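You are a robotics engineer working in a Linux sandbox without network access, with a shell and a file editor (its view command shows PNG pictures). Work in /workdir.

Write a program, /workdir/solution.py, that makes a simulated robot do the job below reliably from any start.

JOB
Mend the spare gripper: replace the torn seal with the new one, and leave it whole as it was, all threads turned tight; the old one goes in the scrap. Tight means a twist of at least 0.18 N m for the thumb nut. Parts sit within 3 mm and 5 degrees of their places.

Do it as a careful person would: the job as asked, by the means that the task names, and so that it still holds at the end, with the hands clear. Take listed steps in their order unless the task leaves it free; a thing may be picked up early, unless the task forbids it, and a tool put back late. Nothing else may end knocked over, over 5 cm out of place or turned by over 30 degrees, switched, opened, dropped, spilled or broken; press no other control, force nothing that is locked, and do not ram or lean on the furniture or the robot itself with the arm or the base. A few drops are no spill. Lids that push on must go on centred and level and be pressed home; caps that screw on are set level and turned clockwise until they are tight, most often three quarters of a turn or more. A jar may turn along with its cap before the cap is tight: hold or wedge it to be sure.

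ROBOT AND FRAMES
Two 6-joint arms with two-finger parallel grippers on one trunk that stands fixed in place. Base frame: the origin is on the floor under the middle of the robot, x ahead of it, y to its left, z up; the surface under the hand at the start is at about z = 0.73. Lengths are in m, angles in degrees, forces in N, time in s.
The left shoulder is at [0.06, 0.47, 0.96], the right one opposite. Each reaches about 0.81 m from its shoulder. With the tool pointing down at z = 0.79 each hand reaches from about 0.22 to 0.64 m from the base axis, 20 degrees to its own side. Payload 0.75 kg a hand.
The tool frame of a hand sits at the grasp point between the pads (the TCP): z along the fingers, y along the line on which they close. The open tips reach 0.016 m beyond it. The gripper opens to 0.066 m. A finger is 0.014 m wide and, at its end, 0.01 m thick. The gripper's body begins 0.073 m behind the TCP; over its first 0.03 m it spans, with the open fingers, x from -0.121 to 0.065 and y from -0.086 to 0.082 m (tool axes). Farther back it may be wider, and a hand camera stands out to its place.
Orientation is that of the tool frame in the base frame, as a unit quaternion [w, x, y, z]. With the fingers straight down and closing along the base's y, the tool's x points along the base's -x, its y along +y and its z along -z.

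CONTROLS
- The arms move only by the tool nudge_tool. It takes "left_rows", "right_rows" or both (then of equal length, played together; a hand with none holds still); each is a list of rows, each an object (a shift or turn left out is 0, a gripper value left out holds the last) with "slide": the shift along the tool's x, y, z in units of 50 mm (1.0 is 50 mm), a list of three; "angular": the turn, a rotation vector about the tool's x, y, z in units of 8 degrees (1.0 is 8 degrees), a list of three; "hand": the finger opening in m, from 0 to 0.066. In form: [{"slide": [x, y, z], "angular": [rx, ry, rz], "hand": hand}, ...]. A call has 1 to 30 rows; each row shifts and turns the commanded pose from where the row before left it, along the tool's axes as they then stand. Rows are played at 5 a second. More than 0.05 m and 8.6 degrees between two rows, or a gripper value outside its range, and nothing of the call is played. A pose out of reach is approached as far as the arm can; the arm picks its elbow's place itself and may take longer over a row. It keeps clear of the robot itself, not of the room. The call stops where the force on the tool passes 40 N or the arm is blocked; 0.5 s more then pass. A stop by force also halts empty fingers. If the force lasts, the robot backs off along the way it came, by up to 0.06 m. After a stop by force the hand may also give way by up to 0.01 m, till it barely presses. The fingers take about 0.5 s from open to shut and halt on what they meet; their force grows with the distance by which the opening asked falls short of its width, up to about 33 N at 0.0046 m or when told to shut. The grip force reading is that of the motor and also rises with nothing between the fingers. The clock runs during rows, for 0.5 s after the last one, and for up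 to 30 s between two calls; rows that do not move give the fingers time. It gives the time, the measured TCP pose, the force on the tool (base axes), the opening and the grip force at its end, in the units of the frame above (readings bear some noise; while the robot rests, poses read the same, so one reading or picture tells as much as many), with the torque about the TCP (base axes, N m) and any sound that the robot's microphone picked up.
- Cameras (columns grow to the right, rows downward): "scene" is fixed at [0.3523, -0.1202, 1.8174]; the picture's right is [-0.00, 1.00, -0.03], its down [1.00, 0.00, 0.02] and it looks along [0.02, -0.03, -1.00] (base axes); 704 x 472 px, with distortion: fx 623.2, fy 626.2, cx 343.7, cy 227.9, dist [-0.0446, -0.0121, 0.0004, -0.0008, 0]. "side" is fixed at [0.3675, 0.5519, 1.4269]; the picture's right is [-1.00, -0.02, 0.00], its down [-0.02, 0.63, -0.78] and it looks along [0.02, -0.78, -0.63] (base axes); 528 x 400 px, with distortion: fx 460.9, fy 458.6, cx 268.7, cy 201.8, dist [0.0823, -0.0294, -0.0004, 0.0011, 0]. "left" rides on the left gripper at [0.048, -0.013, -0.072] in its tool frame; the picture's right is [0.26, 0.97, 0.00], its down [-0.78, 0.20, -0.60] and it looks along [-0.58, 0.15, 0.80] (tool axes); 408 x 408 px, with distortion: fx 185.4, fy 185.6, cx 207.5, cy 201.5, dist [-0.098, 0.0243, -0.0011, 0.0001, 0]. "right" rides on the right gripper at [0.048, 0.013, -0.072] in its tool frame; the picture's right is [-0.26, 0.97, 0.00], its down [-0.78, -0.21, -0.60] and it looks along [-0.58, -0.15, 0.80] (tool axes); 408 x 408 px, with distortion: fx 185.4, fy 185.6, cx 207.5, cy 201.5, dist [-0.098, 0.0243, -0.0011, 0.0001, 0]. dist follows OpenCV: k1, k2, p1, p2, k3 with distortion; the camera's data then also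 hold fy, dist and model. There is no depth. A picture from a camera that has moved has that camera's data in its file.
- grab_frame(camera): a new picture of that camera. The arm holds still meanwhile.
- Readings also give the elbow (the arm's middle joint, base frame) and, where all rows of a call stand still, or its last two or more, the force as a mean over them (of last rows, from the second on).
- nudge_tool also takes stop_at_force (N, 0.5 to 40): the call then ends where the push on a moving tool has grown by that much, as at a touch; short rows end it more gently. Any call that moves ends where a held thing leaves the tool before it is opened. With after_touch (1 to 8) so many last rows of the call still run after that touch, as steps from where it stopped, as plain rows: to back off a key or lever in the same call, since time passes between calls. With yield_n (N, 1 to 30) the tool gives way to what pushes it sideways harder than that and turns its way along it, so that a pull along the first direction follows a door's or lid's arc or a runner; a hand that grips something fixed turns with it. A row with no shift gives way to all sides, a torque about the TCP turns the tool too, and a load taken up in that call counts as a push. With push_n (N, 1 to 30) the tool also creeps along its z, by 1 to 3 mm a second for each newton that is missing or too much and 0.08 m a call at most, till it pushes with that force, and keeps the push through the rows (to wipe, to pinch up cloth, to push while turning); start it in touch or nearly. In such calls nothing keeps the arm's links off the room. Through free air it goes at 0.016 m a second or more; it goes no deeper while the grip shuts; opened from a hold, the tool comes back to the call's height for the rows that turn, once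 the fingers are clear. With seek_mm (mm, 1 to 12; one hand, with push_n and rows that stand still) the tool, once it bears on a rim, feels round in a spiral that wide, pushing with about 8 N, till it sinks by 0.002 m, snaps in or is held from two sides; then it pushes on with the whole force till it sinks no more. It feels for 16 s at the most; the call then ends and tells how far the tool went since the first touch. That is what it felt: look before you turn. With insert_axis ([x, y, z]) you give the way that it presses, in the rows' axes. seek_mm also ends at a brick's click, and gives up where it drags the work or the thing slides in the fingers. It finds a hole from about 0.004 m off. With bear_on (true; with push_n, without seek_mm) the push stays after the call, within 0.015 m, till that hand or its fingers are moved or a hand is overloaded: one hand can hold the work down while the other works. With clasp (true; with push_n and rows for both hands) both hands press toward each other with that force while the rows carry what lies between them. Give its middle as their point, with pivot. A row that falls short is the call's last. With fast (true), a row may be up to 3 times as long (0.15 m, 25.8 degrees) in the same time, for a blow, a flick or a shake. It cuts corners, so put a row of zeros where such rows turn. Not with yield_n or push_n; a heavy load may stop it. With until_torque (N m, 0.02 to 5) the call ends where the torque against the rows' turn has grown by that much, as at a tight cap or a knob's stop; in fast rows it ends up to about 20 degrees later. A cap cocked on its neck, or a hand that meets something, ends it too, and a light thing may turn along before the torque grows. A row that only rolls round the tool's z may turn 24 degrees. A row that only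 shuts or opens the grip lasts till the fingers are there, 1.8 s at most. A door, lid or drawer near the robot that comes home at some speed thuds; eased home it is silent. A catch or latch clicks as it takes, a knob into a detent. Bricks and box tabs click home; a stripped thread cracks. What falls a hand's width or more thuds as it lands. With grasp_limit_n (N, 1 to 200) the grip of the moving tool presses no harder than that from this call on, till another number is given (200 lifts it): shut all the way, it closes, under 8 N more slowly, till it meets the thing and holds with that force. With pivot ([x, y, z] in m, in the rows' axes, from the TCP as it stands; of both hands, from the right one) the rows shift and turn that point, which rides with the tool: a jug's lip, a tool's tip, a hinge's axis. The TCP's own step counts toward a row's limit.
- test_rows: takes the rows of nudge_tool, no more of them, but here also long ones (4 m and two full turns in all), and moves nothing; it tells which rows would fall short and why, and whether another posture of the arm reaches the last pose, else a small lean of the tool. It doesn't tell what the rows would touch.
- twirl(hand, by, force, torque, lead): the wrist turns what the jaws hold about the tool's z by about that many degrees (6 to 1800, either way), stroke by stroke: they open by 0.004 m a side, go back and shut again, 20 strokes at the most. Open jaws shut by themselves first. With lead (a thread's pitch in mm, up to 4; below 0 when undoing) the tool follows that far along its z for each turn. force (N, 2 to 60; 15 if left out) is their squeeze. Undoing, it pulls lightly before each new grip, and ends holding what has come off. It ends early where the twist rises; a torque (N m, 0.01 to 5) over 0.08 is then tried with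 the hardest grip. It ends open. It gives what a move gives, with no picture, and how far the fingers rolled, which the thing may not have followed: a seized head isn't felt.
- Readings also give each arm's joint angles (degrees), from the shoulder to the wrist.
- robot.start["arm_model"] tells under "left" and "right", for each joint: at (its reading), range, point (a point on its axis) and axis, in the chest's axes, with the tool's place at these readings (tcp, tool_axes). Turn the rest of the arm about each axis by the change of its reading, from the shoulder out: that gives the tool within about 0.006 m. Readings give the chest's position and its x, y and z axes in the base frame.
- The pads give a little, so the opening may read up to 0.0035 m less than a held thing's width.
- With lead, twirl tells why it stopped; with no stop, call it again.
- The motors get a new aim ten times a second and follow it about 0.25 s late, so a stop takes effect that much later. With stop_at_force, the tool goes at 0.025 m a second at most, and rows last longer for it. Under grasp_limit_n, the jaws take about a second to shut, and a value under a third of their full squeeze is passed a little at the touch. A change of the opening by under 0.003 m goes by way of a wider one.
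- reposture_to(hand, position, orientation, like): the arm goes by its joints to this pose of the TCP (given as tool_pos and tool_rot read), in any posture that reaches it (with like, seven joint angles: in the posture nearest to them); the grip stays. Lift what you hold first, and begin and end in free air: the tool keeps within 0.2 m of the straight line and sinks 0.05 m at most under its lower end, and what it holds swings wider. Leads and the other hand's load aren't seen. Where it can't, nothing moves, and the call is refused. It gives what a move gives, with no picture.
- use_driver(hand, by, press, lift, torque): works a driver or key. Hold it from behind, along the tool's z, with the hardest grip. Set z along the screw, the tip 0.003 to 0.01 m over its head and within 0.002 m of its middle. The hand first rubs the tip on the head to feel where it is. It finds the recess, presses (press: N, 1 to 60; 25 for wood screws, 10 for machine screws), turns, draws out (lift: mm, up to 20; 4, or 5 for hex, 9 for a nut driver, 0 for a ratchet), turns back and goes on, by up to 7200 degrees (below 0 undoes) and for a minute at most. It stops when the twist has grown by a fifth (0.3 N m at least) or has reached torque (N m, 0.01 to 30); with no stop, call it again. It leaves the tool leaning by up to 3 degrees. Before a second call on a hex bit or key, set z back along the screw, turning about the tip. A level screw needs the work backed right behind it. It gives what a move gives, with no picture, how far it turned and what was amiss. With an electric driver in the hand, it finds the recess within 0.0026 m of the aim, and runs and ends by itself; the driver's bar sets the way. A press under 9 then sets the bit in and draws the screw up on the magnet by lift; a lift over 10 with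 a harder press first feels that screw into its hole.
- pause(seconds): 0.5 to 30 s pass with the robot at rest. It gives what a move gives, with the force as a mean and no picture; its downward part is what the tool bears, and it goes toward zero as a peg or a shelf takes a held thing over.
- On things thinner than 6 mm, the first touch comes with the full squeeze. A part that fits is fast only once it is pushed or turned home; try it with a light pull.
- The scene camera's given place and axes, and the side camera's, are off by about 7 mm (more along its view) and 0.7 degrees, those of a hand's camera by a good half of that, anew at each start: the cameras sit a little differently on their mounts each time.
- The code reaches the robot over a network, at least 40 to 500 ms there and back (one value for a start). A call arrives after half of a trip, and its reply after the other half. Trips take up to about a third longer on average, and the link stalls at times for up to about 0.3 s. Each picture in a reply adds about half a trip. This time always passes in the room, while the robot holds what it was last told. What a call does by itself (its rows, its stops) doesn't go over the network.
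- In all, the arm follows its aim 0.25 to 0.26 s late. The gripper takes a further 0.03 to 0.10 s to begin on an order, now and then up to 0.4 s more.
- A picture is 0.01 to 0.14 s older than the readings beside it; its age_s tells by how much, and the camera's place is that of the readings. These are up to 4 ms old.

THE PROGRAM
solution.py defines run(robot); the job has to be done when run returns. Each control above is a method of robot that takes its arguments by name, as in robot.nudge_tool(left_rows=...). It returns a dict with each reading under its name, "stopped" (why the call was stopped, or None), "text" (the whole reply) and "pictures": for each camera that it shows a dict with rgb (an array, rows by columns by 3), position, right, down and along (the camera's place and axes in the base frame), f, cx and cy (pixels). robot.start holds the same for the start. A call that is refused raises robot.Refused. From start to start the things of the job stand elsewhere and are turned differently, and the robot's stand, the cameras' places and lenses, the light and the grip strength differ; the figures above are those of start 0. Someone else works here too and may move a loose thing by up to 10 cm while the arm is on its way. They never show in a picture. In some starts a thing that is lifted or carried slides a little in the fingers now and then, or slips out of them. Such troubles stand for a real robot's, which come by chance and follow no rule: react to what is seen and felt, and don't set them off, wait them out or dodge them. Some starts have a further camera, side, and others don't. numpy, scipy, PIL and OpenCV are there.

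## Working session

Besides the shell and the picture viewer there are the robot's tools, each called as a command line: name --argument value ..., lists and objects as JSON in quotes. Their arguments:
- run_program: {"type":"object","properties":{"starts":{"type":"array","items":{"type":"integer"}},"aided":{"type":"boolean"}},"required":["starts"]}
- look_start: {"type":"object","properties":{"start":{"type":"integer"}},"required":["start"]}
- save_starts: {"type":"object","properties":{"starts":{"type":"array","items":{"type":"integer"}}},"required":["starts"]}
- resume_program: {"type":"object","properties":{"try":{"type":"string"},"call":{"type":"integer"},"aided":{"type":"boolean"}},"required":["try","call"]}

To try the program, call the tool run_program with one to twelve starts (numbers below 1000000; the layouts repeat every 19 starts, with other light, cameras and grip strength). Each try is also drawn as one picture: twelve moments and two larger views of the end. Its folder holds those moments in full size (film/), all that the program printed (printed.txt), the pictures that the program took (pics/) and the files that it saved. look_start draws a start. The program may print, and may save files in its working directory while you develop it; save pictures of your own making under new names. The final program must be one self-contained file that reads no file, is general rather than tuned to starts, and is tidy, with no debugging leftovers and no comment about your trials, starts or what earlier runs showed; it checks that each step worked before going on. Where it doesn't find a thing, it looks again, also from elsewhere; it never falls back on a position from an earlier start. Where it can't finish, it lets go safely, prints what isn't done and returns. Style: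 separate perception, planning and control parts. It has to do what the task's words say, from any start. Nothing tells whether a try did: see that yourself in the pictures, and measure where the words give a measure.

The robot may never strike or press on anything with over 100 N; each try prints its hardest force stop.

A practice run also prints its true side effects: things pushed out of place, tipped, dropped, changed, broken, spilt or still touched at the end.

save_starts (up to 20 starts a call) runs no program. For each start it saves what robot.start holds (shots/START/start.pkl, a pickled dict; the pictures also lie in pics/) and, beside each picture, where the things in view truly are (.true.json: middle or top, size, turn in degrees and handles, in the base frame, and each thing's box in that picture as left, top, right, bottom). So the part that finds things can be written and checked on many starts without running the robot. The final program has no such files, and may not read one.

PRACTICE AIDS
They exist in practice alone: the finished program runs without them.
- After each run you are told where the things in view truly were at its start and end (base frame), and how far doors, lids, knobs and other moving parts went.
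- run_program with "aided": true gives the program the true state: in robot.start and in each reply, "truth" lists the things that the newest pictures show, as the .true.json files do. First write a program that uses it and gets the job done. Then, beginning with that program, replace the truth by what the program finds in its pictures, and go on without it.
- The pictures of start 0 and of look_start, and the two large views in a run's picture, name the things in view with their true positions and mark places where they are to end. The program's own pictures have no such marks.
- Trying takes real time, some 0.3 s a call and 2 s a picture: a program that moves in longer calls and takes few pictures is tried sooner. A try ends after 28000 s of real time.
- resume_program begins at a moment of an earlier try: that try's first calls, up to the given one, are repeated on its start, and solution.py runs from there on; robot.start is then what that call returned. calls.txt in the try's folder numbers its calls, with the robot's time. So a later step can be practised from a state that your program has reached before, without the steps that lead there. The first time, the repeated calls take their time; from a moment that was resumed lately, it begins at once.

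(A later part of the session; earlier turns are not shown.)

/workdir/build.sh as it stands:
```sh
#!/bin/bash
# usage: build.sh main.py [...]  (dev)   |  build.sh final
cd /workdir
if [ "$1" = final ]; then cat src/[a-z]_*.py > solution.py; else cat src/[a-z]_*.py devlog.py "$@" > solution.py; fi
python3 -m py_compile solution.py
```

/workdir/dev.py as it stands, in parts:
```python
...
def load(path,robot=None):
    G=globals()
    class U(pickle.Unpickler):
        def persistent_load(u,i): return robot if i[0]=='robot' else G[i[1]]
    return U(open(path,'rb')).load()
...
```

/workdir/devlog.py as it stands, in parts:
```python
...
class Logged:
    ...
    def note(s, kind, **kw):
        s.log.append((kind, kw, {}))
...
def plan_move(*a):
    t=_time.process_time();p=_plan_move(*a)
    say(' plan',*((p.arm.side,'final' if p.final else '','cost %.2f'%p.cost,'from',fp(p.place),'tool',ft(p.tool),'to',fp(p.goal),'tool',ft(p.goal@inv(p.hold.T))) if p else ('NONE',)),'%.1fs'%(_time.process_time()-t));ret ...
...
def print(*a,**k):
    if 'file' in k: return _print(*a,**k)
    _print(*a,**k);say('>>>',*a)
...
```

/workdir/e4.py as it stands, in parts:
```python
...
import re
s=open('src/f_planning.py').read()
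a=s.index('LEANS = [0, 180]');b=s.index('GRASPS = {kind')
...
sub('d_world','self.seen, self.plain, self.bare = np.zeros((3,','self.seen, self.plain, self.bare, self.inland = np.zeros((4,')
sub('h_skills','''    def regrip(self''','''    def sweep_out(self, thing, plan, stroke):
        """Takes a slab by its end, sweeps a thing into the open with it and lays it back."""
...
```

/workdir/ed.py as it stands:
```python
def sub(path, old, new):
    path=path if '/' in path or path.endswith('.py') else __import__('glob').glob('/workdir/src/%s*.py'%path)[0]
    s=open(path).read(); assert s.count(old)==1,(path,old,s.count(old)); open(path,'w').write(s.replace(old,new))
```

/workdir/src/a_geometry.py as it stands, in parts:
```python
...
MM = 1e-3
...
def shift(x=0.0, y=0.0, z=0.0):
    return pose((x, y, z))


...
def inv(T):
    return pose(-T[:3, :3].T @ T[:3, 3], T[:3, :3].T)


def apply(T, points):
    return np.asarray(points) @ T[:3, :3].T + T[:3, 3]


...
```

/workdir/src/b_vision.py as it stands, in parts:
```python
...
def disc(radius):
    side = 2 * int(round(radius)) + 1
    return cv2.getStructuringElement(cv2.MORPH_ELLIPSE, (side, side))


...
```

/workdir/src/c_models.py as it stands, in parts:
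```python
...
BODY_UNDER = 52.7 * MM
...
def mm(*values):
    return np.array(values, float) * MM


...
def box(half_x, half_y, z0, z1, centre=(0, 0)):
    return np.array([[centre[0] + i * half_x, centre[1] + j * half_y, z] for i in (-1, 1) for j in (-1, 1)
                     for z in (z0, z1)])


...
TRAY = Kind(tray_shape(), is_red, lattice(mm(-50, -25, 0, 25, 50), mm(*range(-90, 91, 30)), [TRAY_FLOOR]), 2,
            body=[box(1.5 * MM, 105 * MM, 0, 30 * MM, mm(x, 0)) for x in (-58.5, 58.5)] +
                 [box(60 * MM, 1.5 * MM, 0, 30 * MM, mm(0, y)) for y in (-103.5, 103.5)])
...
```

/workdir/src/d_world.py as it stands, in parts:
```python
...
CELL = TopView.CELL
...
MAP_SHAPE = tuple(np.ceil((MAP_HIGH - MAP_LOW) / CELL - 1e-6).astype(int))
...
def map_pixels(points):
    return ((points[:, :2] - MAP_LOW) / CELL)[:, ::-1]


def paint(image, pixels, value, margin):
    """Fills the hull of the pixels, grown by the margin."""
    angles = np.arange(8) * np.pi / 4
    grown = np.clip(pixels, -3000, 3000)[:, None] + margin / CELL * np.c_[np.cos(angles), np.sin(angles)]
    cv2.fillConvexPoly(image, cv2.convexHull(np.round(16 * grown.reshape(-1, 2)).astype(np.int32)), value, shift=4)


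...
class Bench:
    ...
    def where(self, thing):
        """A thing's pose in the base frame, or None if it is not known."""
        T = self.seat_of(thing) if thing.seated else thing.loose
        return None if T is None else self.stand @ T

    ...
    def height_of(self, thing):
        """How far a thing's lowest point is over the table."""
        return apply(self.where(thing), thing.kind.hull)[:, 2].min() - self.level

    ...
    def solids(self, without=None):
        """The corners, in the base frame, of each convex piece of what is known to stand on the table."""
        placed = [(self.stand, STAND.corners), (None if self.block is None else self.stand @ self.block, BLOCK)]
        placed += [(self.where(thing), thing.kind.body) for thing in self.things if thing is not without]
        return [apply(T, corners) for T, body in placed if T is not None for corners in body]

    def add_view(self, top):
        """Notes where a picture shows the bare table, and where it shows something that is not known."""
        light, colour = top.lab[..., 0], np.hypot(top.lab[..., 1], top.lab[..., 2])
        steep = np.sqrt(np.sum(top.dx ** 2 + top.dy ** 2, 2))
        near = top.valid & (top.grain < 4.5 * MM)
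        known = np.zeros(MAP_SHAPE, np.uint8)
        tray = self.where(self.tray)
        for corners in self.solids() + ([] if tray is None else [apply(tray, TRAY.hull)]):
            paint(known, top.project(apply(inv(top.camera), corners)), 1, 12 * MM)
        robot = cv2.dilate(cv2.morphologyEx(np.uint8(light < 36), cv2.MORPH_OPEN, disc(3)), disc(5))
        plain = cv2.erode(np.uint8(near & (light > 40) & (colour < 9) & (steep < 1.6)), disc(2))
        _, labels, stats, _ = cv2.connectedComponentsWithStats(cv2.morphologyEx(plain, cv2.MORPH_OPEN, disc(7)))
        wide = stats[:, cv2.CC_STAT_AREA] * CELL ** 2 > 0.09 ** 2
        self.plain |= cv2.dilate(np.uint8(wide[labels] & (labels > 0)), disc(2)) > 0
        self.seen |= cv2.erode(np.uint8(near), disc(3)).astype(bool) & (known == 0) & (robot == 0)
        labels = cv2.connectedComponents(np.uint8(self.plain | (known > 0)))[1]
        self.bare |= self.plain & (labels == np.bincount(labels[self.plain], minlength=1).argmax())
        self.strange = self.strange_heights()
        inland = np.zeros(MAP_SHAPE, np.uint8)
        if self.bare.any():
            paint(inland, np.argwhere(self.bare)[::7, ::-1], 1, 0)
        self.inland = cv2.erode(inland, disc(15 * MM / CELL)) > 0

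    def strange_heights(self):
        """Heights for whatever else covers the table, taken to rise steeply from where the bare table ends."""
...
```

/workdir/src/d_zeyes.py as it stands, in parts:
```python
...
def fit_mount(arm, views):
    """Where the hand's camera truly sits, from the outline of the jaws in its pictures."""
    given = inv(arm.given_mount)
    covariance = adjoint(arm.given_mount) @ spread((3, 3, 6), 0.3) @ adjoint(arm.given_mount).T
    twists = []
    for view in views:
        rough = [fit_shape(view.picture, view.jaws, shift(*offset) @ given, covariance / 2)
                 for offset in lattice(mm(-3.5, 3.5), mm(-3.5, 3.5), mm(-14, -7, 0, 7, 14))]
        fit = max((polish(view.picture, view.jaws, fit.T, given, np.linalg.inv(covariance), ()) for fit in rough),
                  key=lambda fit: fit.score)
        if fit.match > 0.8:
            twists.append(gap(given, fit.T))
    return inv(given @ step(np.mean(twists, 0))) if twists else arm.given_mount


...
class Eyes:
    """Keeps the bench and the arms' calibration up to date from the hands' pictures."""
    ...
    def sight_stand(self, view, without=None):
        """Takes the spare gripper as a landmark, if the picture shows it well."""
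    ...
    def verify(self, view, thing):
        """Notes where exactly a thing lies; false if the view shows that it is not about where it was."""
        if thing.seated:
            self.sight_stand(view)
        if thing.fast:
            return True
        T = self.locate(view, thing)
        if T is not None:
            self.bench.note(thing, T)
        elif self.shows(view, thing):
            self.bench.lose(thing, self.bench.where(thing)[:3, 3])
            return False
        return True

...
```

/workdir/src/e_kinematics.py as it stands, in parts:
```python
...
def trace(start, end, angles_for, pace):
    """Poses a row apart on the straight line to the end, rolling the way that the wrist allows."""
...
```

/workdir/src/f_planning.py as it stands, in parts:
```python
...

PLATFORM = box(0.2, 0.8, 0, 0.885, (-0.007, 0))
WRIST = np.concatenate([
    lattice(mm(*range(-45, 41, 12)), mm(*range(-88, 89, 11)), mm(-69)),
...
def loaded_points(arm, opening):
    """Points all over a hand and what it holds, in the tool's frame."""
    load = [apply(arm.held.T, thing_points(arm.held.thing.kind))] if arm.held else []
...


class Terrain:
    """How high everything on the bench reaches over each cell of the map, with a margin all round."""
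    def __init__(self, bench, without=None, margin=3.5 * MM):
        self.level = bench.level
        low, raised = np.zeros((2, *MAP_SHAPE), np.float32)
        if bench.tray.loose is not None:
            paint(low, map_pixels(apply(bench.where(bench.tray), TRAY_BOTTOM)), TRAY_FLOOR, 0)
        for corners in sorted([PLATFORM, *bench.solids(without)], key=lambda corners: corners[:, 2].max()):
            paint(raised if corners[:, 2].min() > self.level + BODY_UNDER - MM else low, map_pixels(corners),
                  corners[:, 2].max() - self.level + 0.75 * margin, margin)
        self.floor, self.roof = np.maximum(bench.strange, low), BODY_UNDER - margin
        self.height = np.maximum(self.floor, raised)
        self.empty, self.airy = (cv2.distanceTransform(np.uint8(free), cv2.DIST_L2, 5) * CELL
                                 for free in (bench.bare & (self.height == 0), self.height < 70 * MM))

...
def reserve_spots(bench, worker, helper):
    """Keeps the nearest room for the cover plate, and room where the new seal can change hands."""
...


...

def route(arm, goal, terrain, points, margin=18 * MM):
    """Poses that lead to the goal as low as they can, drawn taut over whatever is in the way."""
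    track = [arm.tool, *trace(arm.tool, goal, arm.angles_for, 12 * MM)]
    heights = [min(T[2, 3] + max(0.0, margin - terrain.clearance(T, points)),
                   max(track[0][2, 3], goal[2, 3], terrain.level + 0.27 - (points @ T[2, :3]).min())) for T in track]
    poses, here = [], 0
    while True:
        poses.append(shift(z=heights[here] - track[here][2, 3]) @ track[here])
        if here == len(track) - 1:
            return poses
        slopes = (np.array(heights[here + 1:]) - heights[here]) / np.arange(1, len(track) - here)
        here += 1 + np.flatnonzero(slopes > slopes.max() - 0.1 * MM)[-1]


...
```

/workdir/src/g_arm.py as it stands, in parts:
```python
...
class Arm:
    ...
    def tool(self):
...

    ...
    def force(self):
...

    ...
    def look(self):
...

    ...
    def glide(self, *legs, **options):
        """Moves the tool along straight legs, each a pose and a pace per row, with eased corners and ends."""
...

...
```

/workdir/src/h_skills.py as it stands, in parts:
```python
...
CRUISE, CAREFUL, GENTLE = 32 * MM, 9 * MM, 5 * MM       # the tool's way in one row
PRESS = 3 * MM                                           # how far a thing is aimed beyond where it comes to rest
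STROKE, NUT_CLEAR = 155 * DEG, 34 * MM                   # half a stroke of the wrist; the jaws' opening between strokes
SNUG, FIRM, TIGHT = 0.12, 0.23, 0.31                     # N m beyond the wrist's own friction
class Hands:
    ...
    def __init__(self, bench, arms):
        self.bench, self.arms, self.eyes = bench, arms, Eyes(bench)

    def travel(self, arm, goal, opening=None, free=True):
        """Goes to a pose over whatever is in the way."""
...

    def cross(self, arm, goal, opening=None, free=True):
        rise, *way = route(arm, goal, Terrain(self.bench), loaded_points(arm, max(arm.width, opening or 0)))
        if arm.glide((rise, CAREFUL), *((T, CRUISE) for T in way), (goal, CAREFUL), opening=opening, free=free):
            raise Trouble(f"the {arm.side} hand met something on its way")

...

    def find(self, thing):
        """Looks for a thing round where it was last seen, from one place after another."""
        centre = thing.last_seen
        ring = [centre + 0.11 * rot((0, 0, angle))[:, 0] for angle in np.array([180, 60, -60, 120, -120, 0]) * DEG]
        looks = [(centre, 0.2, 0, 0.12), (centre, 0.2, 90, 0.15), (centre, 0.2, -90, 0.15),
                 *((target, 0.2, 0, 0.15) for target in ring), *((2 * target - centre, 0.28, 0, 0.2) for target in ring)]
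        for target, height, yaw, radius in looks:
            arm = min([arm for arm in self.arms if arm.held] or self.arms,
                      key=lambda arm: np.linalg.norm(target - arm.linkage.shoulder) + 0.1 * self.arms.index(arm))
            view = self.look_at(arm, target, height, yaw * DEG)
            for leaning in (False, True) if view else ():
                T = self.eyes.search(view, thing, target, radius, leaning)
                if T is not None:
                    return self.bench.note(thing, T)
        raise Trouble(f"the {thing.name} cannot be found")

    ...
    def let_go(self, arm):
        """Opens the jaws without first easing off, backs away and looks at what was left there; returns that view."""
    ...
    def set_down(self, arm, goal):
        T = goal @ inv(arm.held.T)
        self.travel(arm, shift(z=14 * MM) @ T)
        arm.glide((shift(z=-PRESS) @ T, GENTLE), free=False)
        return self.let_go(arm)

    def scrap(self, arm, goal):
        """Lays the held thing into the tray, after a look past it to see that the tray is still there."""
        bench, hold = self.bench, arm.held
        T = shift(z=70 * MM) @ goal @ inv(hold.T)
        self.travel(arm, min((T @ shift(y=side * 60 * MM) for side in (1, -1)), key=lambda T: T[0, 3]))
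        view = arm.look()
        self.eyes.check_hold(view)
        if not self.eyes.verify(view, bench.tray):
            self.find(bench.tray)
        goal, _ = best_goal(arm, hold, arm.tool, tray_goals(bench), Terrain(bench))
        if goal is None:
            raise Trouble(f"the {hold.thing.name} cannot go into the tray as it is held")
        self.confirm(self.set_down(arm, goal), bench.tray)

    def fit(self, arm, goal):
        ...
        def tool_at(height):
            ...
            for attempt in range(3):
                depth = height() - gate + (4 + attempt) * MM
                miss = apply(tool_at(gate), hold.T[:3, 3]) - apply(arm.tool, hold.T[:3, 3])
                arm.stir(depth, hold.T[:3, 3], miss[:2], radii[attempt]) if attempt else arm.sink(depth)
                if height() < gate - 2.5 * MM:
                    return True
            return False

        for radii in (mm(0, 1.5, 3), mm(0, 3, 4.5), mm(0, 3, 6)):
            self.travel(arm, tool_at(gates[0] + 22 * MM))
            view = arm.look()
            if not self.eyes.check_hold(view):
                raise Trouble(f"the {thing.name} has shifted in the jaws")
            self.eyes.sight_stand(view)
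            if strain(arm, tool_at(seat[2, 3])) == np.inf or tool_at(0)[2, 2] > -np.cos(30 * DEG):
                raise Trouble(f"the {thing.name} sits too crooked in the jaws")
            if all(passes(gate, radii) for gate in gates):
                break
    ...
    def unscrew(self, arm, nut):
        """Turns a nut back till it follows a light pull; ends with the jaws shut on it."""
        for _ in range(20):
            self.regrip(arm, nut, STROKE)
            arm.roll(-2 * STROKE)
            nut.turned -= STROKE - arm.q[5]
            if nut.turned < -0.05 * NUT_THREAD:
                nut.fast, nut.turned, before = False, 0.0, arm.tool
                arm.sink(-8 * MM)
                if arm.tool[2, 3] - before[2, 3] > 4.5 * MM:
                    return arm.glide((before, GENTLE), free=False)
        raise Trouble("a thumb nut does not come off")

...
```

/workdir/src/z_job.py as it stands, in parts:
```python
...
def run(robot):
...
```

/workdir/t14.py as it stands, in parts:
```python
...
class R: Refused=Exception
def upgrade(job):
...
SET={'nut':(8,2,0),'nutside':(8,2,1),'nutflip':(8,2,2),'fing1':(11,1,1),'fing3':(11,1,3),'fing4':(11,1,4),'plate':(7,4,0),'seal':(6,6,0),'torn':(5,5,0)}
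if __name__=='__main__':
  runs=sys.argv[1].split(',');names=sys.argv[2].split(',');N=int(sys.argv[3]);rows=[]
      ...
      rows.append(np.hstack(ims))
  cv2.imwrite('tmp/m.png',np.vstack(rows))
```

```bash
cd /workdir && cat > e7.py <<'E'
from ed import sub
sub('f_planning','''PLATFORM = box(0.2, 0.8, 0, 0.885, (-0.007, 0))
''','''SIDE = 0.62                                              # the arms keep within this far of the robot's middle
PLATFORM = box(0.2, 0.8, 0, 0.885, (-0.007, 0))
BOUNDS = [PLATFORM, *(box(1, 0.2, 0, 2, (0, side * (SIDE + 0.2))) for side in (1, -1))]
''')
sub('f_planning','[PLATFORM, *bench.solids(without)]','[*BOUNDS, *bench.solids(without)]')
sub('f_planning','''    track = [arm.tool, *trace(arm.tool, goal, arm.angles_for, 12 * MM)]
    heights =''','''    track = [arm.tool, *trace(arm.tool, goal, arm.angles_for, 12 * MM)]
    aside = [0, *(inward(apply(T, points)) for T in track[1:-1]), 0]
    track = [shift(y=y) @ T for y, T in zip(aside, track)]
    heights =''')
sub('f_planning','''        slopes = (np.array(heights[here + 1:]) - heights[here]) / np.arange(1, len(track) - here)
        here += 1 + np.flatnonzero(slopes > slopes.max() - 0.1 * MM)[-1]
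''','''        ahead = 1 + np.flatnonzero([*aside[here + 1:-1], 1])[0]
        slopes = (np.array(heights[here + 1:][:ahead]) - heights[here]) / np.arange(1, ahead + 1)
        here += 1 + np.flatnonzero(slopes > slopes.max() - 0.1 * MM)[-1]
''')
sub('f_planning','''def route(arm, goal, terrain, points, margin=18 * MM):''','''def inward(points):
    """The shift along y that brings the points well within the sides of the work space."""
    limit = SIDE - 8 * MM
    return max(-limit - points[:, 1].min(), 0) + min(limit - points[:, 1].max(), 0)


def route(arm, goal, terrain, points, margin):''')
sub('h_skills','''        self.bench, self.arms, self.eyes = bench, arms, Eyes(bench)
''','''        self.bench, self.arms, self.eyes = bench, arms, Eyes(bench)
        self.headroom = 18 * MM
''')
sub('h_skills','''        rise, *way = route(arm, goal, Terrain(self.bench), loaded_points(arm, max(arm.width, opening or 0)))
        if arm.glide((rise, CAREFUL), *((T, CRUISE) for T in way), (goal, CAREFUL), opening=opening, free=free):
''','''        points = loaded_points(arm, max(arm.width, opening or 0))
        rise, *way = route(arm, goal, Terrain(self.bench), points, self.headroom)
        if arm.glide((rise, CAREFUL), *((T, CRUISE) for T in way), (goal, CAREFUL), opening=opening, free=free):
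            self.headroom += 15 * MM
            self.bench.shun(goal[:3, 3])
''')
sub('h_skills','''arm.tool[2, 3] - before[2, 3] > 4.5 * MM''','''arm.tool[2, 3] - before[2, 3] > 2 * MM''')
sub('h_skills','''        arm.glide((shift(z=-PRESS) @ T, GENTLE), free=False)
        return self.let_go(arm)
''','''        for height in (PRESS / 2, -PRESS):
            if arm.glide((shift(z=height) @ T, GENTLE), free=False) or arm.force[2] > BORNE:
                break
        return self.let_go(arm)
''')
sub('h_skills','''STROKE, NUT_CLEAR =''','''BORNE = 9                                                # N from below, beyond which it surely has
STROKE, NUT_CLEAR =''')
sub('h_skills','''        T = shift(z=70 * MM) @ goal @ inv(hold.T)
        self.travel(arm, min((T @ shift(y=side * 60 * MM) for side in (1, -1)), key=lambda T: T[0, 3]))
        view = arm.look()
''','''        view = self.look_past(arm, shift(z=70 * MM) @ goal @ inv(hold.T))
''')
sub('h_skills','''    def find(self, thing):''','''    def look_past(self, arm, T):
        """A view from beside a pose, so that the held thing does not hide what is under it."""
        self.travel(arm, min((T @ shift(y=side * 60 * MM) for side in (1, -1)), key=lambda T: T[0, 3]))
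        return arm.look()

    def find(self, thing):''')
sub('h_skills','''        for radii in (mm(0, 1.5, 3), mm(0, 3, 4.5), mm(0, 3, 6)):
''','''        for again, radii in enumerate((mm(0, 1.5, 3), mm(0, 3, 4.5), mm(0, 3, 6))):
            if again and thing.kind.slab:
                self.eyes.sight_stand(self.look_past(arm, tool_at(gates[0] + 45 * MM)))
''')
sub('d_zeyes','''        if thing.seated:
            self.sight_stand(view)
''','''        if self.bench.height_of(thing) > BODY_UNDER:
            self.sight_stand(view)
''')
sub('d_world','''        self.strange = self.strange_heights()
        inland = np.zeros(MAP_SHAPE, np.uint8)
        if self.bare.any():
            paint(inland, np.argwhere(self.bare)[::7, ::-1], 1, 0)
        self.inland = cv2.erode(inland, disc(15 * MM / CELL)) > 0
''','''
    def chart(self, tops):
        """Maps the table. Right beside the known things it is taken to be bare, though they hide or shade it."""
        for top in tops:
            self.add_view(top)
        self.strange = self.strange_heights()
        inland, beside = np.zeros((2, *MAP_SHAPE), np.uint8)
        if self.bare.any():
            paint(inland, np.argwhere(self.bare)[::7, ::-1], 1, 0)
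        for corners in self.outlines():
            paint(beside, map_pixels(corners), 1, 35 * MM)
        self.inland = cv2.erode(inland, disc(15 * MM / CELL)) > 0
        self.bare |= self.inland & (beside > 0) & (self.strange == 0)

    def shun(self, point):
        """Nothing is to be put down near this point any more."""
        near = np.zeros(MAP_SHAPE, np.uint8)
        paint(near, map_pixels(point[None]), 1, 20 * MM)
        self.bare &= near == 0
''')
sub('d_world','''        tray = self.where(self.tray)
        for corners in self.solids() + ([] if tray is None else [apply(tray, TRAY.hull)]):
''','''        for corners in self.outlines():
''')
sub('d_world','''    def add_view(self, top):''','''    def outlines(self):
        return [*self.solids(), apply(self.where(self.tray), TRAY.hull)]

    def add_view(self, top):''')
sub('z_job','''        for view in views:
            bench.add_view(view.top(bench.level))
''','''        bench.chart(view.top(bench.level) for view in views)
''')
E
python3 e7.py && cat > t20.py <<'E'
"""simulate the parking plan from ck_00 with the newer chart"""
from t14 import *
def rechart(b):
    beside=np.zeros(MAP_SHAPE,np.uint8)
    for c in b.outlines(): paint(beside,map_pixels(c),1,35*MM)
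    b.bare|=b.inland&(beside>0)&(b.strange==0)
def one(run):
    job=upgrade(load('runs/%s/ck_00.pkl'%run,R())[1]);b=job.bench;rechart(b);out=[run];t=time.time()
    reserve_spots(b,*job.arms)
    for thing,dest in [*((x,'table') for x in (*b.fingers,*b.nuts,b.plate)),(b.torn,'tray'),(b.seal,'seat')]:
        p=plan_move(b,job.arms,thing,dest)
        if not p: out.append('NONE');continue
        out.append('%s%.2f'%(p.arm.side[0]+'F'*p.final,p.cost))
        if not(p.final and dest=='seat'): b.note(thing,p.goal)
    ter=Terrain(b)
    im=cv2.applyColorMap(np.uint8(np.clip(ter.height/0.2,0,1)**.5*255),cv2.COLORMAP_JET);im[(ter.height==0)&b.bare]=(200,200,200);im[(ter.height==0)&~b.bare]=(120,120,120)
    im=im[35:275,75:525].copy();cv2.putText(im,run[4:],(20,25),0,.6,(0,0,0),2)
    return ' '.join(out)+' %.0fs'%(time.time()-t),np.pad(im,((2,2),(2,2),(0,0)))
if __name__=='__main__':
    runs=['022_start%d'%i for i in (0,1,2,3,4,5,6,11,13,14,17)]+['023_start%d'%i for i in (7,8,9,10,12,15,16,18,36)]
    ims=[]
    with Pool(2) as p:
        for s,im in p.imap(one,runs): print(s,flush=True);ims.append(im)
    cv2.imwrite('tmp/m.png',np.vstack([np.hstack(ims[i:i+4]) for i in range(0,20,4)]))
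E
OMP_NUM_THREADS=1 python3 t20.py
```

```text
022_start0 r0.36 r0.65 r0.44 r0.53 r0.58 rF0.04 rF0.03 16s
022_start1 r0.37 r0.38 r0.25 r0.50 r0.49 rF0.04 l0.40 23s
022_start2 r0.26 r0.30 r0.39 r0.31 r0.46 rF0.05 rF0.07 17s
022_start3 r0.37 r0.47 r0.37 r0.65 r0.48 rF0.05 rF0.00 24s
022_start4 r0.37 r0.35 r0.47 r0.50 r0.61 rF0.04 l0.37 25s
022_start5 r0.35 r0.36 r0.22 r0.50 r0.49 rF0.04 l0.63 27s
022_start6 r0.37 r0.32 r0.22 r0.50 r0.42 rF0.04 l0.44 17s
022_start11 r0.29 r0.37 r0.36 r0.37 r0.46 rF0.04 rF0.01 18s
022_start13 r0.38 r0.34 r0.47 r0.57 r0.61 rF0.04 l0.43 31s
022_start14 r0.32 r0.37 r0.23 r0.50 r0.47 rF0.04 rF0.15 15s
022_start17 r0.32 r0.48 r0.34 r0.43 r0.46 rF0.31 l0.58 27s
023_start7 r0.28 r0.34 r0.31 r0.40 r0.48 rF0.04 l0.80 24s
023_start8 r0.33 r0.41 r0.34 r0.43 r0.38 rF0.32 l0.45 31s
023_start9 r0.37 r0.47 r0.41 r0.51 r0.56 rF0.04 rF0.14 18s
023_start10 r0.32 r0.34 r0.38 r0.36 r0.41 rF0.04 rF0.14 18s
023_start12 r0.33 r0.44 r0.56 r0.65 r0.57 rF0.04 l0.67 37s
023_start15 r0.37 r0.39 r0.23 r0.50 r0.43 rF0.04 l0.36 16s
023_start16 r0.31 r0.36 r0.23 r0.50 r0.46 rF0.04 l0.46 28s
023_start18 r0.18 r0.28 r0.32 r0.36 r0.29 rF0.05 l0.40 27s
023_start36 r0.34 r0.43 r0.33 r0.41 r0.57 rF0.31 l0.51 24s
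```

View /workdir/tmp/m.png

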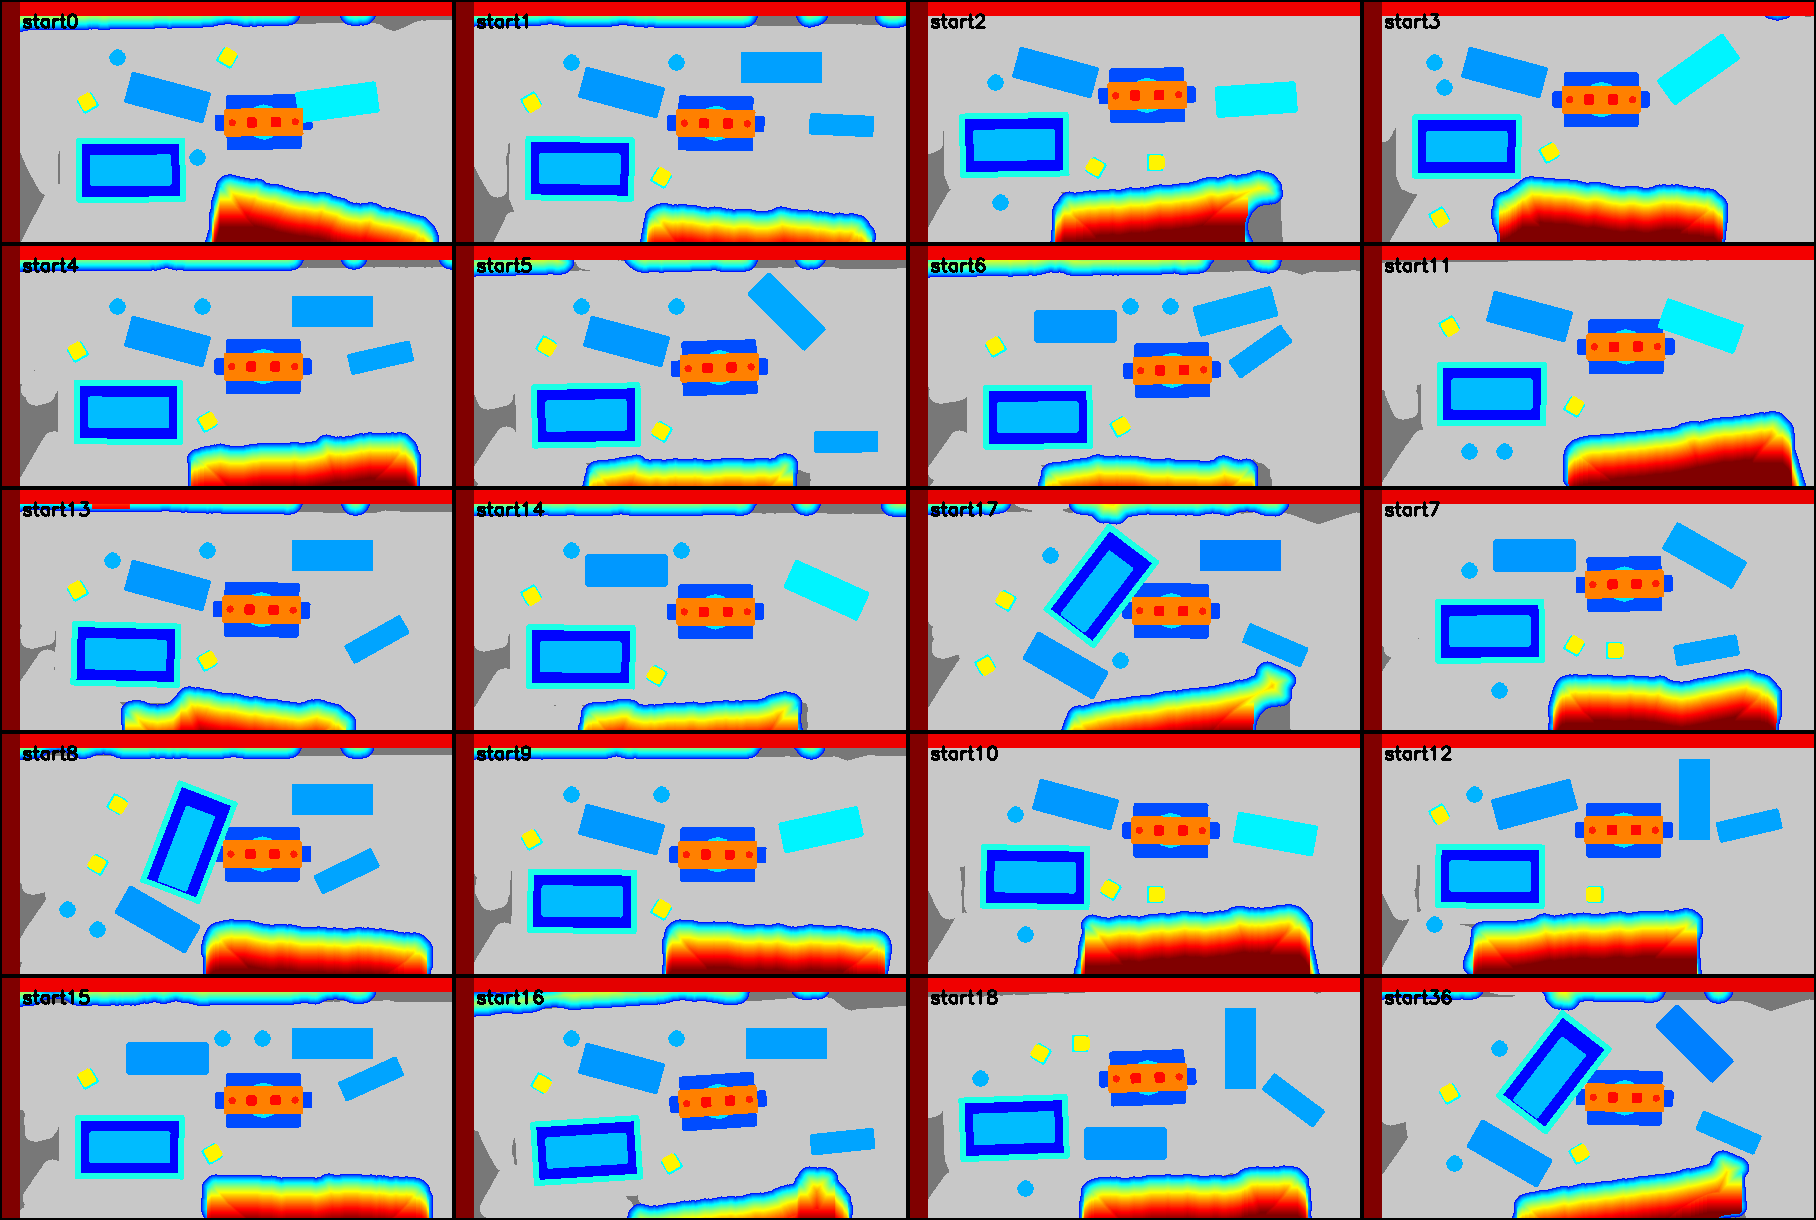

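```bash
cd /workdir && ./build.sh
```

```text
(no output)
```

run_program --starts '[12,16,10,26,37,19,24,13]' --aided true

```text
start 12: the program ran to its end; ended at 1117 s after 418 calls; force stops 1, the hardest at 51 N; side effects: none; picture: runs/024_start12/film.png
truly, at the start (base frame, m): seal middle [0.354, 0.119, 0.749], turned -78.0 degrees; cover plate middle [0.364, -0.13, 0.856], turned -90.0 degrees; thumb nut middle [0.364, -0.067, 0.869], turned -90.0 degrees; gripper finger middle [0.364, -0.107, 0.901], turned -90.0 degrees; thumb nut middle [0.364, -0.193, 0.869], turned -90.0 degrees; gripper finger middle [0.364, -0.153, 0.901], turned 90.0 degrees; torn seal middle [0.364, -0.13, 0.847], turned -90.0 degrees; scrap top [0.454, -0.4, 0.733], turned -90.0 degrees; scrap tray middle [0.454, -0.4, 0.745], turned -90.0 degrees; seal block middle [0.354, 0.119, 0.737], turned -78.0 degrees; leaflet middle [0.645, -0.199, 0.863], turned -87.0 degrees
truly, at the end (base frame, m): seal middle [0.365, -0.129, 0.847], turned -90.0 degrees; cover plate middle [0.364, -0.13, 0.856], turned -90.0 degrees; thumb nut middle [0.364, -0.067, 0.869], turned -106.0 degrees; gripper finger middle [0.364, -0.107, 0.901], turned -88.0 degrees; thumb nut middle [0.364, -0.193, 0.869], turned -78.0 degrees; gripper finger middle [0.364, -0.153, 0.901], turned 90.0 degrees; torn seal middle [0.46, -0.397, 0.739], turned -90.0 degrees; scrap top [0.463, -0.4, 0.733], turned -90.0 degrees; beaker middle [0.464, 0.445, 0.771], turned 90.0 degrees; scrap tray middle [0.463, -0.4, 0.745], turned -90.0 degrees; seal block middle [0.355, 0.12, 0.737], turned -78.0 degrees; leaflet middle [0.645, -0.199, 0.863], turned -87.0 degrees
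trying again: the cover plate slipped out of the jaws
trying again: the right hand met something on its way
trying again: the cover plate slipped out of the jaws

start 16: the program ran to its end; ended at 1073 s after 389 calls; force stops 0; side effects: none; picture: runs/024_start16/film.png
truly, at the start (base frame, m): seal middle [0.509, 0.111, 0.749], turned -89.0 degrees; cover plate middle [0.414, -0.13, 0.856], turned -90.0 degrees; thumb nut middle [0.414, -0.067, 0.869], turned -90.0 degrees; gripper finger middle [0.414, -0.107, 0.901], turned -90.0 degrees; thumb nut middle [0.414, -0.193, 0.869], turned -90.0 degrees; gripper finger middle [0.414, -0.153, 0.901], turned 90.0 degrees; torn seal middle [0.414, -0.13, 0.847], turned -90.0 degrees; scrap top [0.504, -0.4, 0.733], turned -90.0 degrees; seal block middle [0.509, 0.111, 0.737], turned -89.0 degrees; scrap tray middle [0.504, -0.4, 0.745], turned -90.0 degrees; leaflet middle [0.716, -0.101, 0.863], turned -87.0 degrees
truly, at the end (base frame, m): seal middle [0.415, -0.129, 0.847], turned -90.0 degrees; cover plate middle [0.414, -0.129, 0.856], turned -90.0 degrees; thumb nut middle [0.414, -0.067, 0.87], turned -1.0 degrees; gripper finger middle [0.414, -0.107, 0.901], turned -90.0 degrees; thumb nut middle [0.414, -0.193, 0.869], turned -54.0 degrees; gripper finger middle [0.414, -0.153, 0.901], turned 91.0 degrees; torn seal middle [0.505, -0.399, 0.739], turned -90.0 degrees; scrap top [0.504, -0.4, 0.733], turned -90.0 degrees; scrap tray middle [0.504, -0.4, 0.745], turned -90.0 degrees; seal block middle [0.508, 0.111, 0.737], turned -89.0 degrees

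start 10: the program ran to its end; ended at 1001 s after 389 calls; force stops 0; side effects: none; picture: runs/024_start10/film.png
truly, at the start (base frame, m): seal middle [0.369, 0.078, 0.749], turned -100.0 degrees; cover plate middle [0.364, -0.13, 0.856], turned -90.0 degrees; thumb nut middle [0.364, -0.067, 0.869], turned -90.0 degrees; gripper finger middle [0.364, -0.107, 0.901], turned -90.0 degrees; thumb nut middle [0.364, -0.193, 0.869], turned -90.0 degrees; gripper finger middle [0.364, -0.153, 0.901], turned 90.0 degrees; torn seal middle [0.364, -0.13, 0.847], turned -90.0 degrees; scrap top [0.454, -0.4, 0.733], turned -90.0 degrees; seal block middle [0.369, 0.078, 0.737], turned -100.0 degrees; scrap tray middle [0.454, -0.4, 0.745], turned -90.0 degrees; leaflet middle [0.638, -0.074, 0.863], turned -87.0 degrees
truly, at the end (base frame, m): seal middle [0.364, -0.13, 0.847], turned -90.0 degrees; cover plate middle [0.365, -0.129, 0.856], turned -90.0 degrees; thumb nut middle [0.364, -0.067, 0.869], turned -121.0 degrees; gripper finger middle [0.364, -0.107, 0.901], turned -89.0 degrees; thumb nut middle [0.364, -0.193, 0.869], turned -123.0 degrees; gripper finger middle [0.364, -0.153, 0.901], turned 91.0 degrees; torn seal middle [0.459, -0.401, 0.739], turned -90.0 degrees; scrap top [0.464, -0.399, 0.733], turned -90.0 degrees; garnish board middle [0.299, 0.445, 0.803], turned 0.0 degrees; garnish board middle [0.299, 0.49, 0.803], turned 0.0 degrees; garnish board middle [0.299, 0.535, 0.803], turned 0.0 degrees; beaker middle [0.464, 0.445, 0.771], turned 90.0 degrees; board block middle [0.299, 0.49, 0.743], turned -90.0 degrees; scrap tray middle [0.464, -0.399, 0.745], turned -90.0 degrees; beaker middle [0.464, 0.545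, 0.771], turned 90.0 degrees; seal block middle [0.369, 0.078, 0.737], turned -100.0 degrees

start 26: the program ran to its end; ended at 1064 s after 405 calls; force stops 1, the hardest at 40 N; side effects: none; picture: runs/024_start26/film.png
truly, at the start (base frame, m): seal middle [0.496, 0.031, 0.749], turned -80.0 degrees; cover plate middle [0.364, -0.13, 0.856], turned -90.0 degrees; thumb nut middle [0.364, -0.067, 0.869], turned -90.0 degrees; gripper finger middle [0.364, -0.107, 0.901], turned -90.0 degrees; thumb nut middle [0.364, -0.193, 0.869], turned -90.0 degrees; gripper finger middle [0.364, -0.153, 0.901], turned 90.0 degrees; torn seal middle [0.364, -0.13, 0.847], turned -90.0 degrees; scrap top [0.454, -0.4, 0.733], turned -90.0 degrees; scrap tray middle [0.454, -0.4, 0.745], turned -90.0 degrees; seal block middle [0.496, 0.031, 0.737], turned -80.0 degrees; leaflet middle [0.663, -0.054, 0.863], turned -91.0 degrees
truly, at the end (base frame, m): seal middle [0.365, -0.129, 0.847], turned -90.0 degrees; cover plate middle [0.364, -0.129, 0.856], turned -90.0 degrees; thumb nut middle [0.364, -0.067, 0.869], turned -93.0 degrees; gripper finger middle [0.364, -0.107, 0.901], turned -89.0 degrees; thumb nut middle [0.364, -0.193, 0.869], turned -78.0 degrees; gripper finger middle [0.364, -0.153, 0.901], turned 90.0 degrees; torn seal middle [0.46, -0.4, 0.739], turned -92.0 degrees; scrap top [0.46, -0.4, 0.733], turned -90.0 degrees; garnish board middle [0.299, 0.445, 0.803], turned 0.0 degrees; beaker middle [0.464, 0.445, 0.771], turned 90.0 degrees; scrap tray middle [0.46, -0.4, 0.745], turned -90.0 degrees; beaker middle [0.464, 0.545, 0.771], turned 90.0 degrees
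trying again: the thumb nut has shifted in the jaws
trying again: the thumb nut is not where it was

start 37: the program ran to its end; ended at 932 s after 372 calls; force stops 0; side effects: none; picture: runs/024_start37/film.png
truly, at the start (base frame, m): seal middle [0.415, 0.107, 0.749], turned -129.0 degrees; cover plate middle [0.364, -0.18, 0.856], turned -90.0 degrees; thumb nut middle [0.364, -0.117, 0.869], turned -90.0 degrees; gripper finger middle [0.364, -0.157, 0.901], turned -90.0 degrees; thumb nut middle [0.364, -0.243, 0.869], turned -90.0 degrees; gripper finger middle [0.364, -0.203, 0.901], turned 90.0 degrees; torn seal middle [0.364, -0.18, 0.847], turned -90.0 degrees; scrap top [0.454, -0.45, 0.733], turned -90.0 degrees; seal block middle [0.415, 0.107, 0.737], turned -129.0 degrees; scrap tray middle [0.454, -0.45, 0.745], turned -90.0 degrees; leaflet middle [0.672, -0.092, 0.863], turned -89.0 degrees; garnish board middle [0.299, 0.395, 0.803], turned 0.0 degrees
truly, at the end (base frame, m): seal middle [0.364, -0.179, 0.847], turned 90.0 degrees; cover plate middle [0.364, -0.179, 0.856], turned -90.0 degrees; thumb nut middle [0.364, -0.117, 0.869], turned -55.0 degrees; gripper finger middle [0.364, -0.157, 0.901], turned -89.0 degrees; thumb nut middle [0.364, -0.243, 0.869], turned -73.0 degrees; gripper finger middle [0.364, -0.203, 0.901], turned 91.0 degrees; torn seal middle [0.46, -0.45, 0.739], turned -90.0 degrees; scrap top [0.463, -0.45, 0.733], turned -90.0 degrees; garnish board middle [0.299, 0.395, 0.803], turned 0.0 degrees; garnish board middle [0.299, 0.44, 0.803], turned 0.0 degrees; garnish board middle [0.299, 0.485, 0.803], turned 0.0 degrees; board block middle [0.299, 0.44, 0.743], turned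 -90.0 degrees; beaker middle [0.464, 0.395, 0.771], turned 90.0 degrees; beaker middle [0.464, 0.495, 0.771], turned 90.0 degrees; scrap tray middle [0.463, -0.45, 0.745], turned -90.0 degrees; seal block middle [0.414, 0.107, 0.737], turned -129.0 degrees

start 19: the program ran to its end; ended at 1023 s after 391 calls; force stops 0; side effects: none; picture: runs/024_start19/film.png
truly, at the start (base frame, m): seal middle [0.376, 0.017, 0.749], turned -83.0 degrees; cover plate middle [0.414, -0.13, 0.856], turned -90.0 degrees; thumb nut middle [0.414, -0.067, 0.869], turned -90.0 degrees; gripper finger middle [0.414, -0.107, 0.901], turned -90.0 degrees; thumb nut middle [0.414, -0.193, 0.869], turned -90.0 degrees; gripper finger middle [0.414, -0.153, 0.901], turned 90.0 degrees; torn seal middle [0.414, -0.13, 0.847], turned -90.0 degrees; scrap top [0.504, -0.4, 0.733], turned -90.0 degrees; garnish board middle [0.349, 0.535, 0.803], turned 0.0 degrees; garnish board middle [0.349, 0.49, 0.803], turned 0.0 degrees; beaker middle [0.514, 0.545, 0.771], turned 90.0 degrees; garnish board middle [0.349, 0.445, 0.803], turned 0.0 degrees; board block middle [0.349, 0.49, 0.743], turned -90.0 degrees; beaker middle [0.514, 0.445, 0.771], turned 90.0 degrees; leaflet middle [0.713, 0.79, 0.863], turned -90.0 degrees; scrap tray middle [0.504, -0.4, 0.745], turned -90.0 degrees
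truly, at the end (base frame, m): seal middle [0.415, -0.129, 0.847], turned -90.0 degrees; cover plate middle [0.415, -0.129, 0.856], turned -90.0 degrees; thumb nut middle [0.414, -0.067, 0.869], turned -35.0 degrees; gripper finger middle [0.414, -0.107, 0.901], turned -89.0 degrees; thumb nut middle [0.414, -0.193, 0.869], turned -69.0 degrees; gripper finger middle [0.414, -0.153, 0.901], turned 90.0 degrees; torn seal middle [0.507, -0.4, 0.739], turned -90.0 degrees; scrap top [0.504, -0.4, 0.733], turned -90.0 degrees; garnish board middle [0.349, 0.445, 0.803], turned 0.0 degrees; garnish board middle [0.349, 0.49, 0.803], turned 0.0 degrees; garnish board middle [0.349, 0.535, 0.803], turned 0.0 degrees; board block middle [0.349, 0.49, 0.743], turned -90.0 degrees; beaker middle [0.514, 0.445, 0.771], turned 90.0 degrees; scrap tray middle [0.504, -0.4, 0.745], turned -90.0 degrees; beaker middle [0.514, 0.545, 0.771], turned 90.0 degrees

start 24: the program ran to its end; ended at 1882 s after 471 calls; force stops 0; side effects: gr nut0 on the floor; picture: runs/024_start24/film.png
truly, at the start (base frame, m): seal middle [0.558, 0.114, 0.749], turned -92.0 degrees; cover plate middle [0.414, -0.13, 0.856], turned -90.0 degrees; thumb nut middle [0.414, -0.067, 0.869], turned -90.0 degrees; gripper finger middle [0.414, -0.107, 0.901], turned -90.0 degrees; thumb nut middle [0.414, -0.193, 0.869], turned -90.0 degrees; gripper finger middle [0.414, -0.153, 0.901], turned 90.0 degrees; torn seal middle [0.414, -0.13, 0.847], turned -90.0 degrees; scrap top [0.504, -0.4, 0.733], turned -90.0 degrees; seal block middle [0.558, 0.114, 0.737], turned -92.0 degrees; scrap tray middle [0.504, -0.4, 0.745], turned -90.0 degrees; leaflet middle [0.708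, -0.175, 0.863], turned -91.0 degrees; garnish board middle [0.349, 0.445, 0.803], turned 0.0 degrees
truly, at the end (base frame, m): seal middle [0.558, 0.114, 0.749], turned -92.0 degrees; cover plate middle [0.414, -0.13, 0.856], turned -90.0 degrees; thumb nut middle [0.058, -0.291, 0.012], turned -149.0 degrees; gripper finger middle [0.53, -0.224, 0.769], turned 120.0 degrees; thumb nut middle [0.414, -0.193, 0.869], turned -90.0 degrees; gripper finger middle [0.38, -0.486, 0.769], turned 60.0 degrees; torn seal middle [0.414, -0.13, 0.847], turned -90.0 degrees; scrap top [0.504, -0.4, 0.733], turned -90.0 degrees; garnish board middle [0.349, 0.445, 0.803], turned 0.0 degrees; garnish board middle [0.349, 0.49, 0.803], turned 0.0 degrees; garnish board middle [0.349, 0.535, 0.803], turned 0.0 degrees; board block middle [0.349, 0.49, 0.743], turned -90.0 degrees; beaker middle [0.514, 0.445, 0.771], turned 90.0 degrees; scrap tray middle [0.504, -0.4, 0.745], turned -90.0 degrees; beaker middle [0.514, 0.545, 0.771], turned 90.0 degrees
trying again: the thumb nut slipped out of the jaws
trying again: the thumb nut cannot be found
trying again: the thumb nut cannot be found
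trying again: the thumb nut cannot be found
trying again: the thumb nut cannot be found
trying again: the thumb nut cannot be found
trying again: the thumb nut cannot be found
trying again: the thumb nut cannot be found
trying again: the thumb nut cannot be found
trying again: the thumb nut cannot be found
trying again: the thumb nut cannot be found
trying again: the thumb nut cannot be found
stopped: the thumb nut could not be brought to the table
not done: thumb nut to the table
not done: thumb nut to the table
not done: cover plate to the table
not done: torn seal to the tray
not done: new seal to the seat
not done: cover plate to the seat
not done: thumb nut to the seat
not done: thumb nut to the seat
not done: finger to the seat
not done: finger to the seat
not done: torn seal to the tray

start 13: the program ran to its end; ended at 1060 s after 413 calls; force stops 0; side effects: none; picture: runs/024_start13/film.png
truly, at the start (base frame, m): seal middle [0.469, 0.1, 0.749], turned -60.0 degrees; cover plate middle [0.414, -0.13, 0.856], turned -90.0 degrees; thumb nut middle [0.414, -0.067, 0.869], turned -90.0 degrees; gripper finger middle [0.414, -0.107, 0.901], turned -90.0 degrees; thumb nut middle [0.414, -0.193, 0.869], turned -90.0 degrees; gripper finger middle [0.414, -0.153, 0.901], turned 90.0 degrees; torn seal middle [0.414, -0.13, 0.847], turned -90.0 degrees; scrap top [0.504, -0.4, 0.733], turned -90.0 degrees; seal block middle [0.469, 0.1, 0.737], turned -60.0 degrees; scrap tray middle [0.504, -0.4, 0.745], turned -90.0 degrees
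truly, at the end (base frame, m): seal middle [0.413, -0.131, 0.847], turned -90.0 degrees; cover plate middle [0.414, -0.13, 0.856], turned -90.0 degrees; thumb nut middle [0.414, -0.067, 0.869], turned -22.0 degrees; gripper finger middle [0.414, -0.107, 0.901], turned -88.0 degrees; thumb nut middle [0.414, -0.193, 0.869], turned -60.0 degrees; gripper finger middle [0.414, -0.153, 0.901], turned 91.0 degrees; torn seal middle [0.507, -0.399, 0.739], turned -90.0 degrees; scrap top [0.501, -0.4, 0.733], turned -90.0 degrees; garnish board middle [0.349, 0.445, 0.803], turned 0.0 degrees; board block middle [0.349, 0.49, 0.743], turned -90.0 degrees; beaker middle [0.514, 0.445, 0.771], turned 90.0 degrees; scrap tray middle [0.501, -0.4, 0.745], turned -90.0 degrees; beaker middle [0.514, 0.545, 0.771], turned 90.0 degrees; seal block middle [0.469, 0.1, 0.737], turned -60.0 degrees
trying again: the torn seal slipped out of the jaws
trying again: the new seal slipped out of the jaws
trying again: the cover plate is not where it was
```

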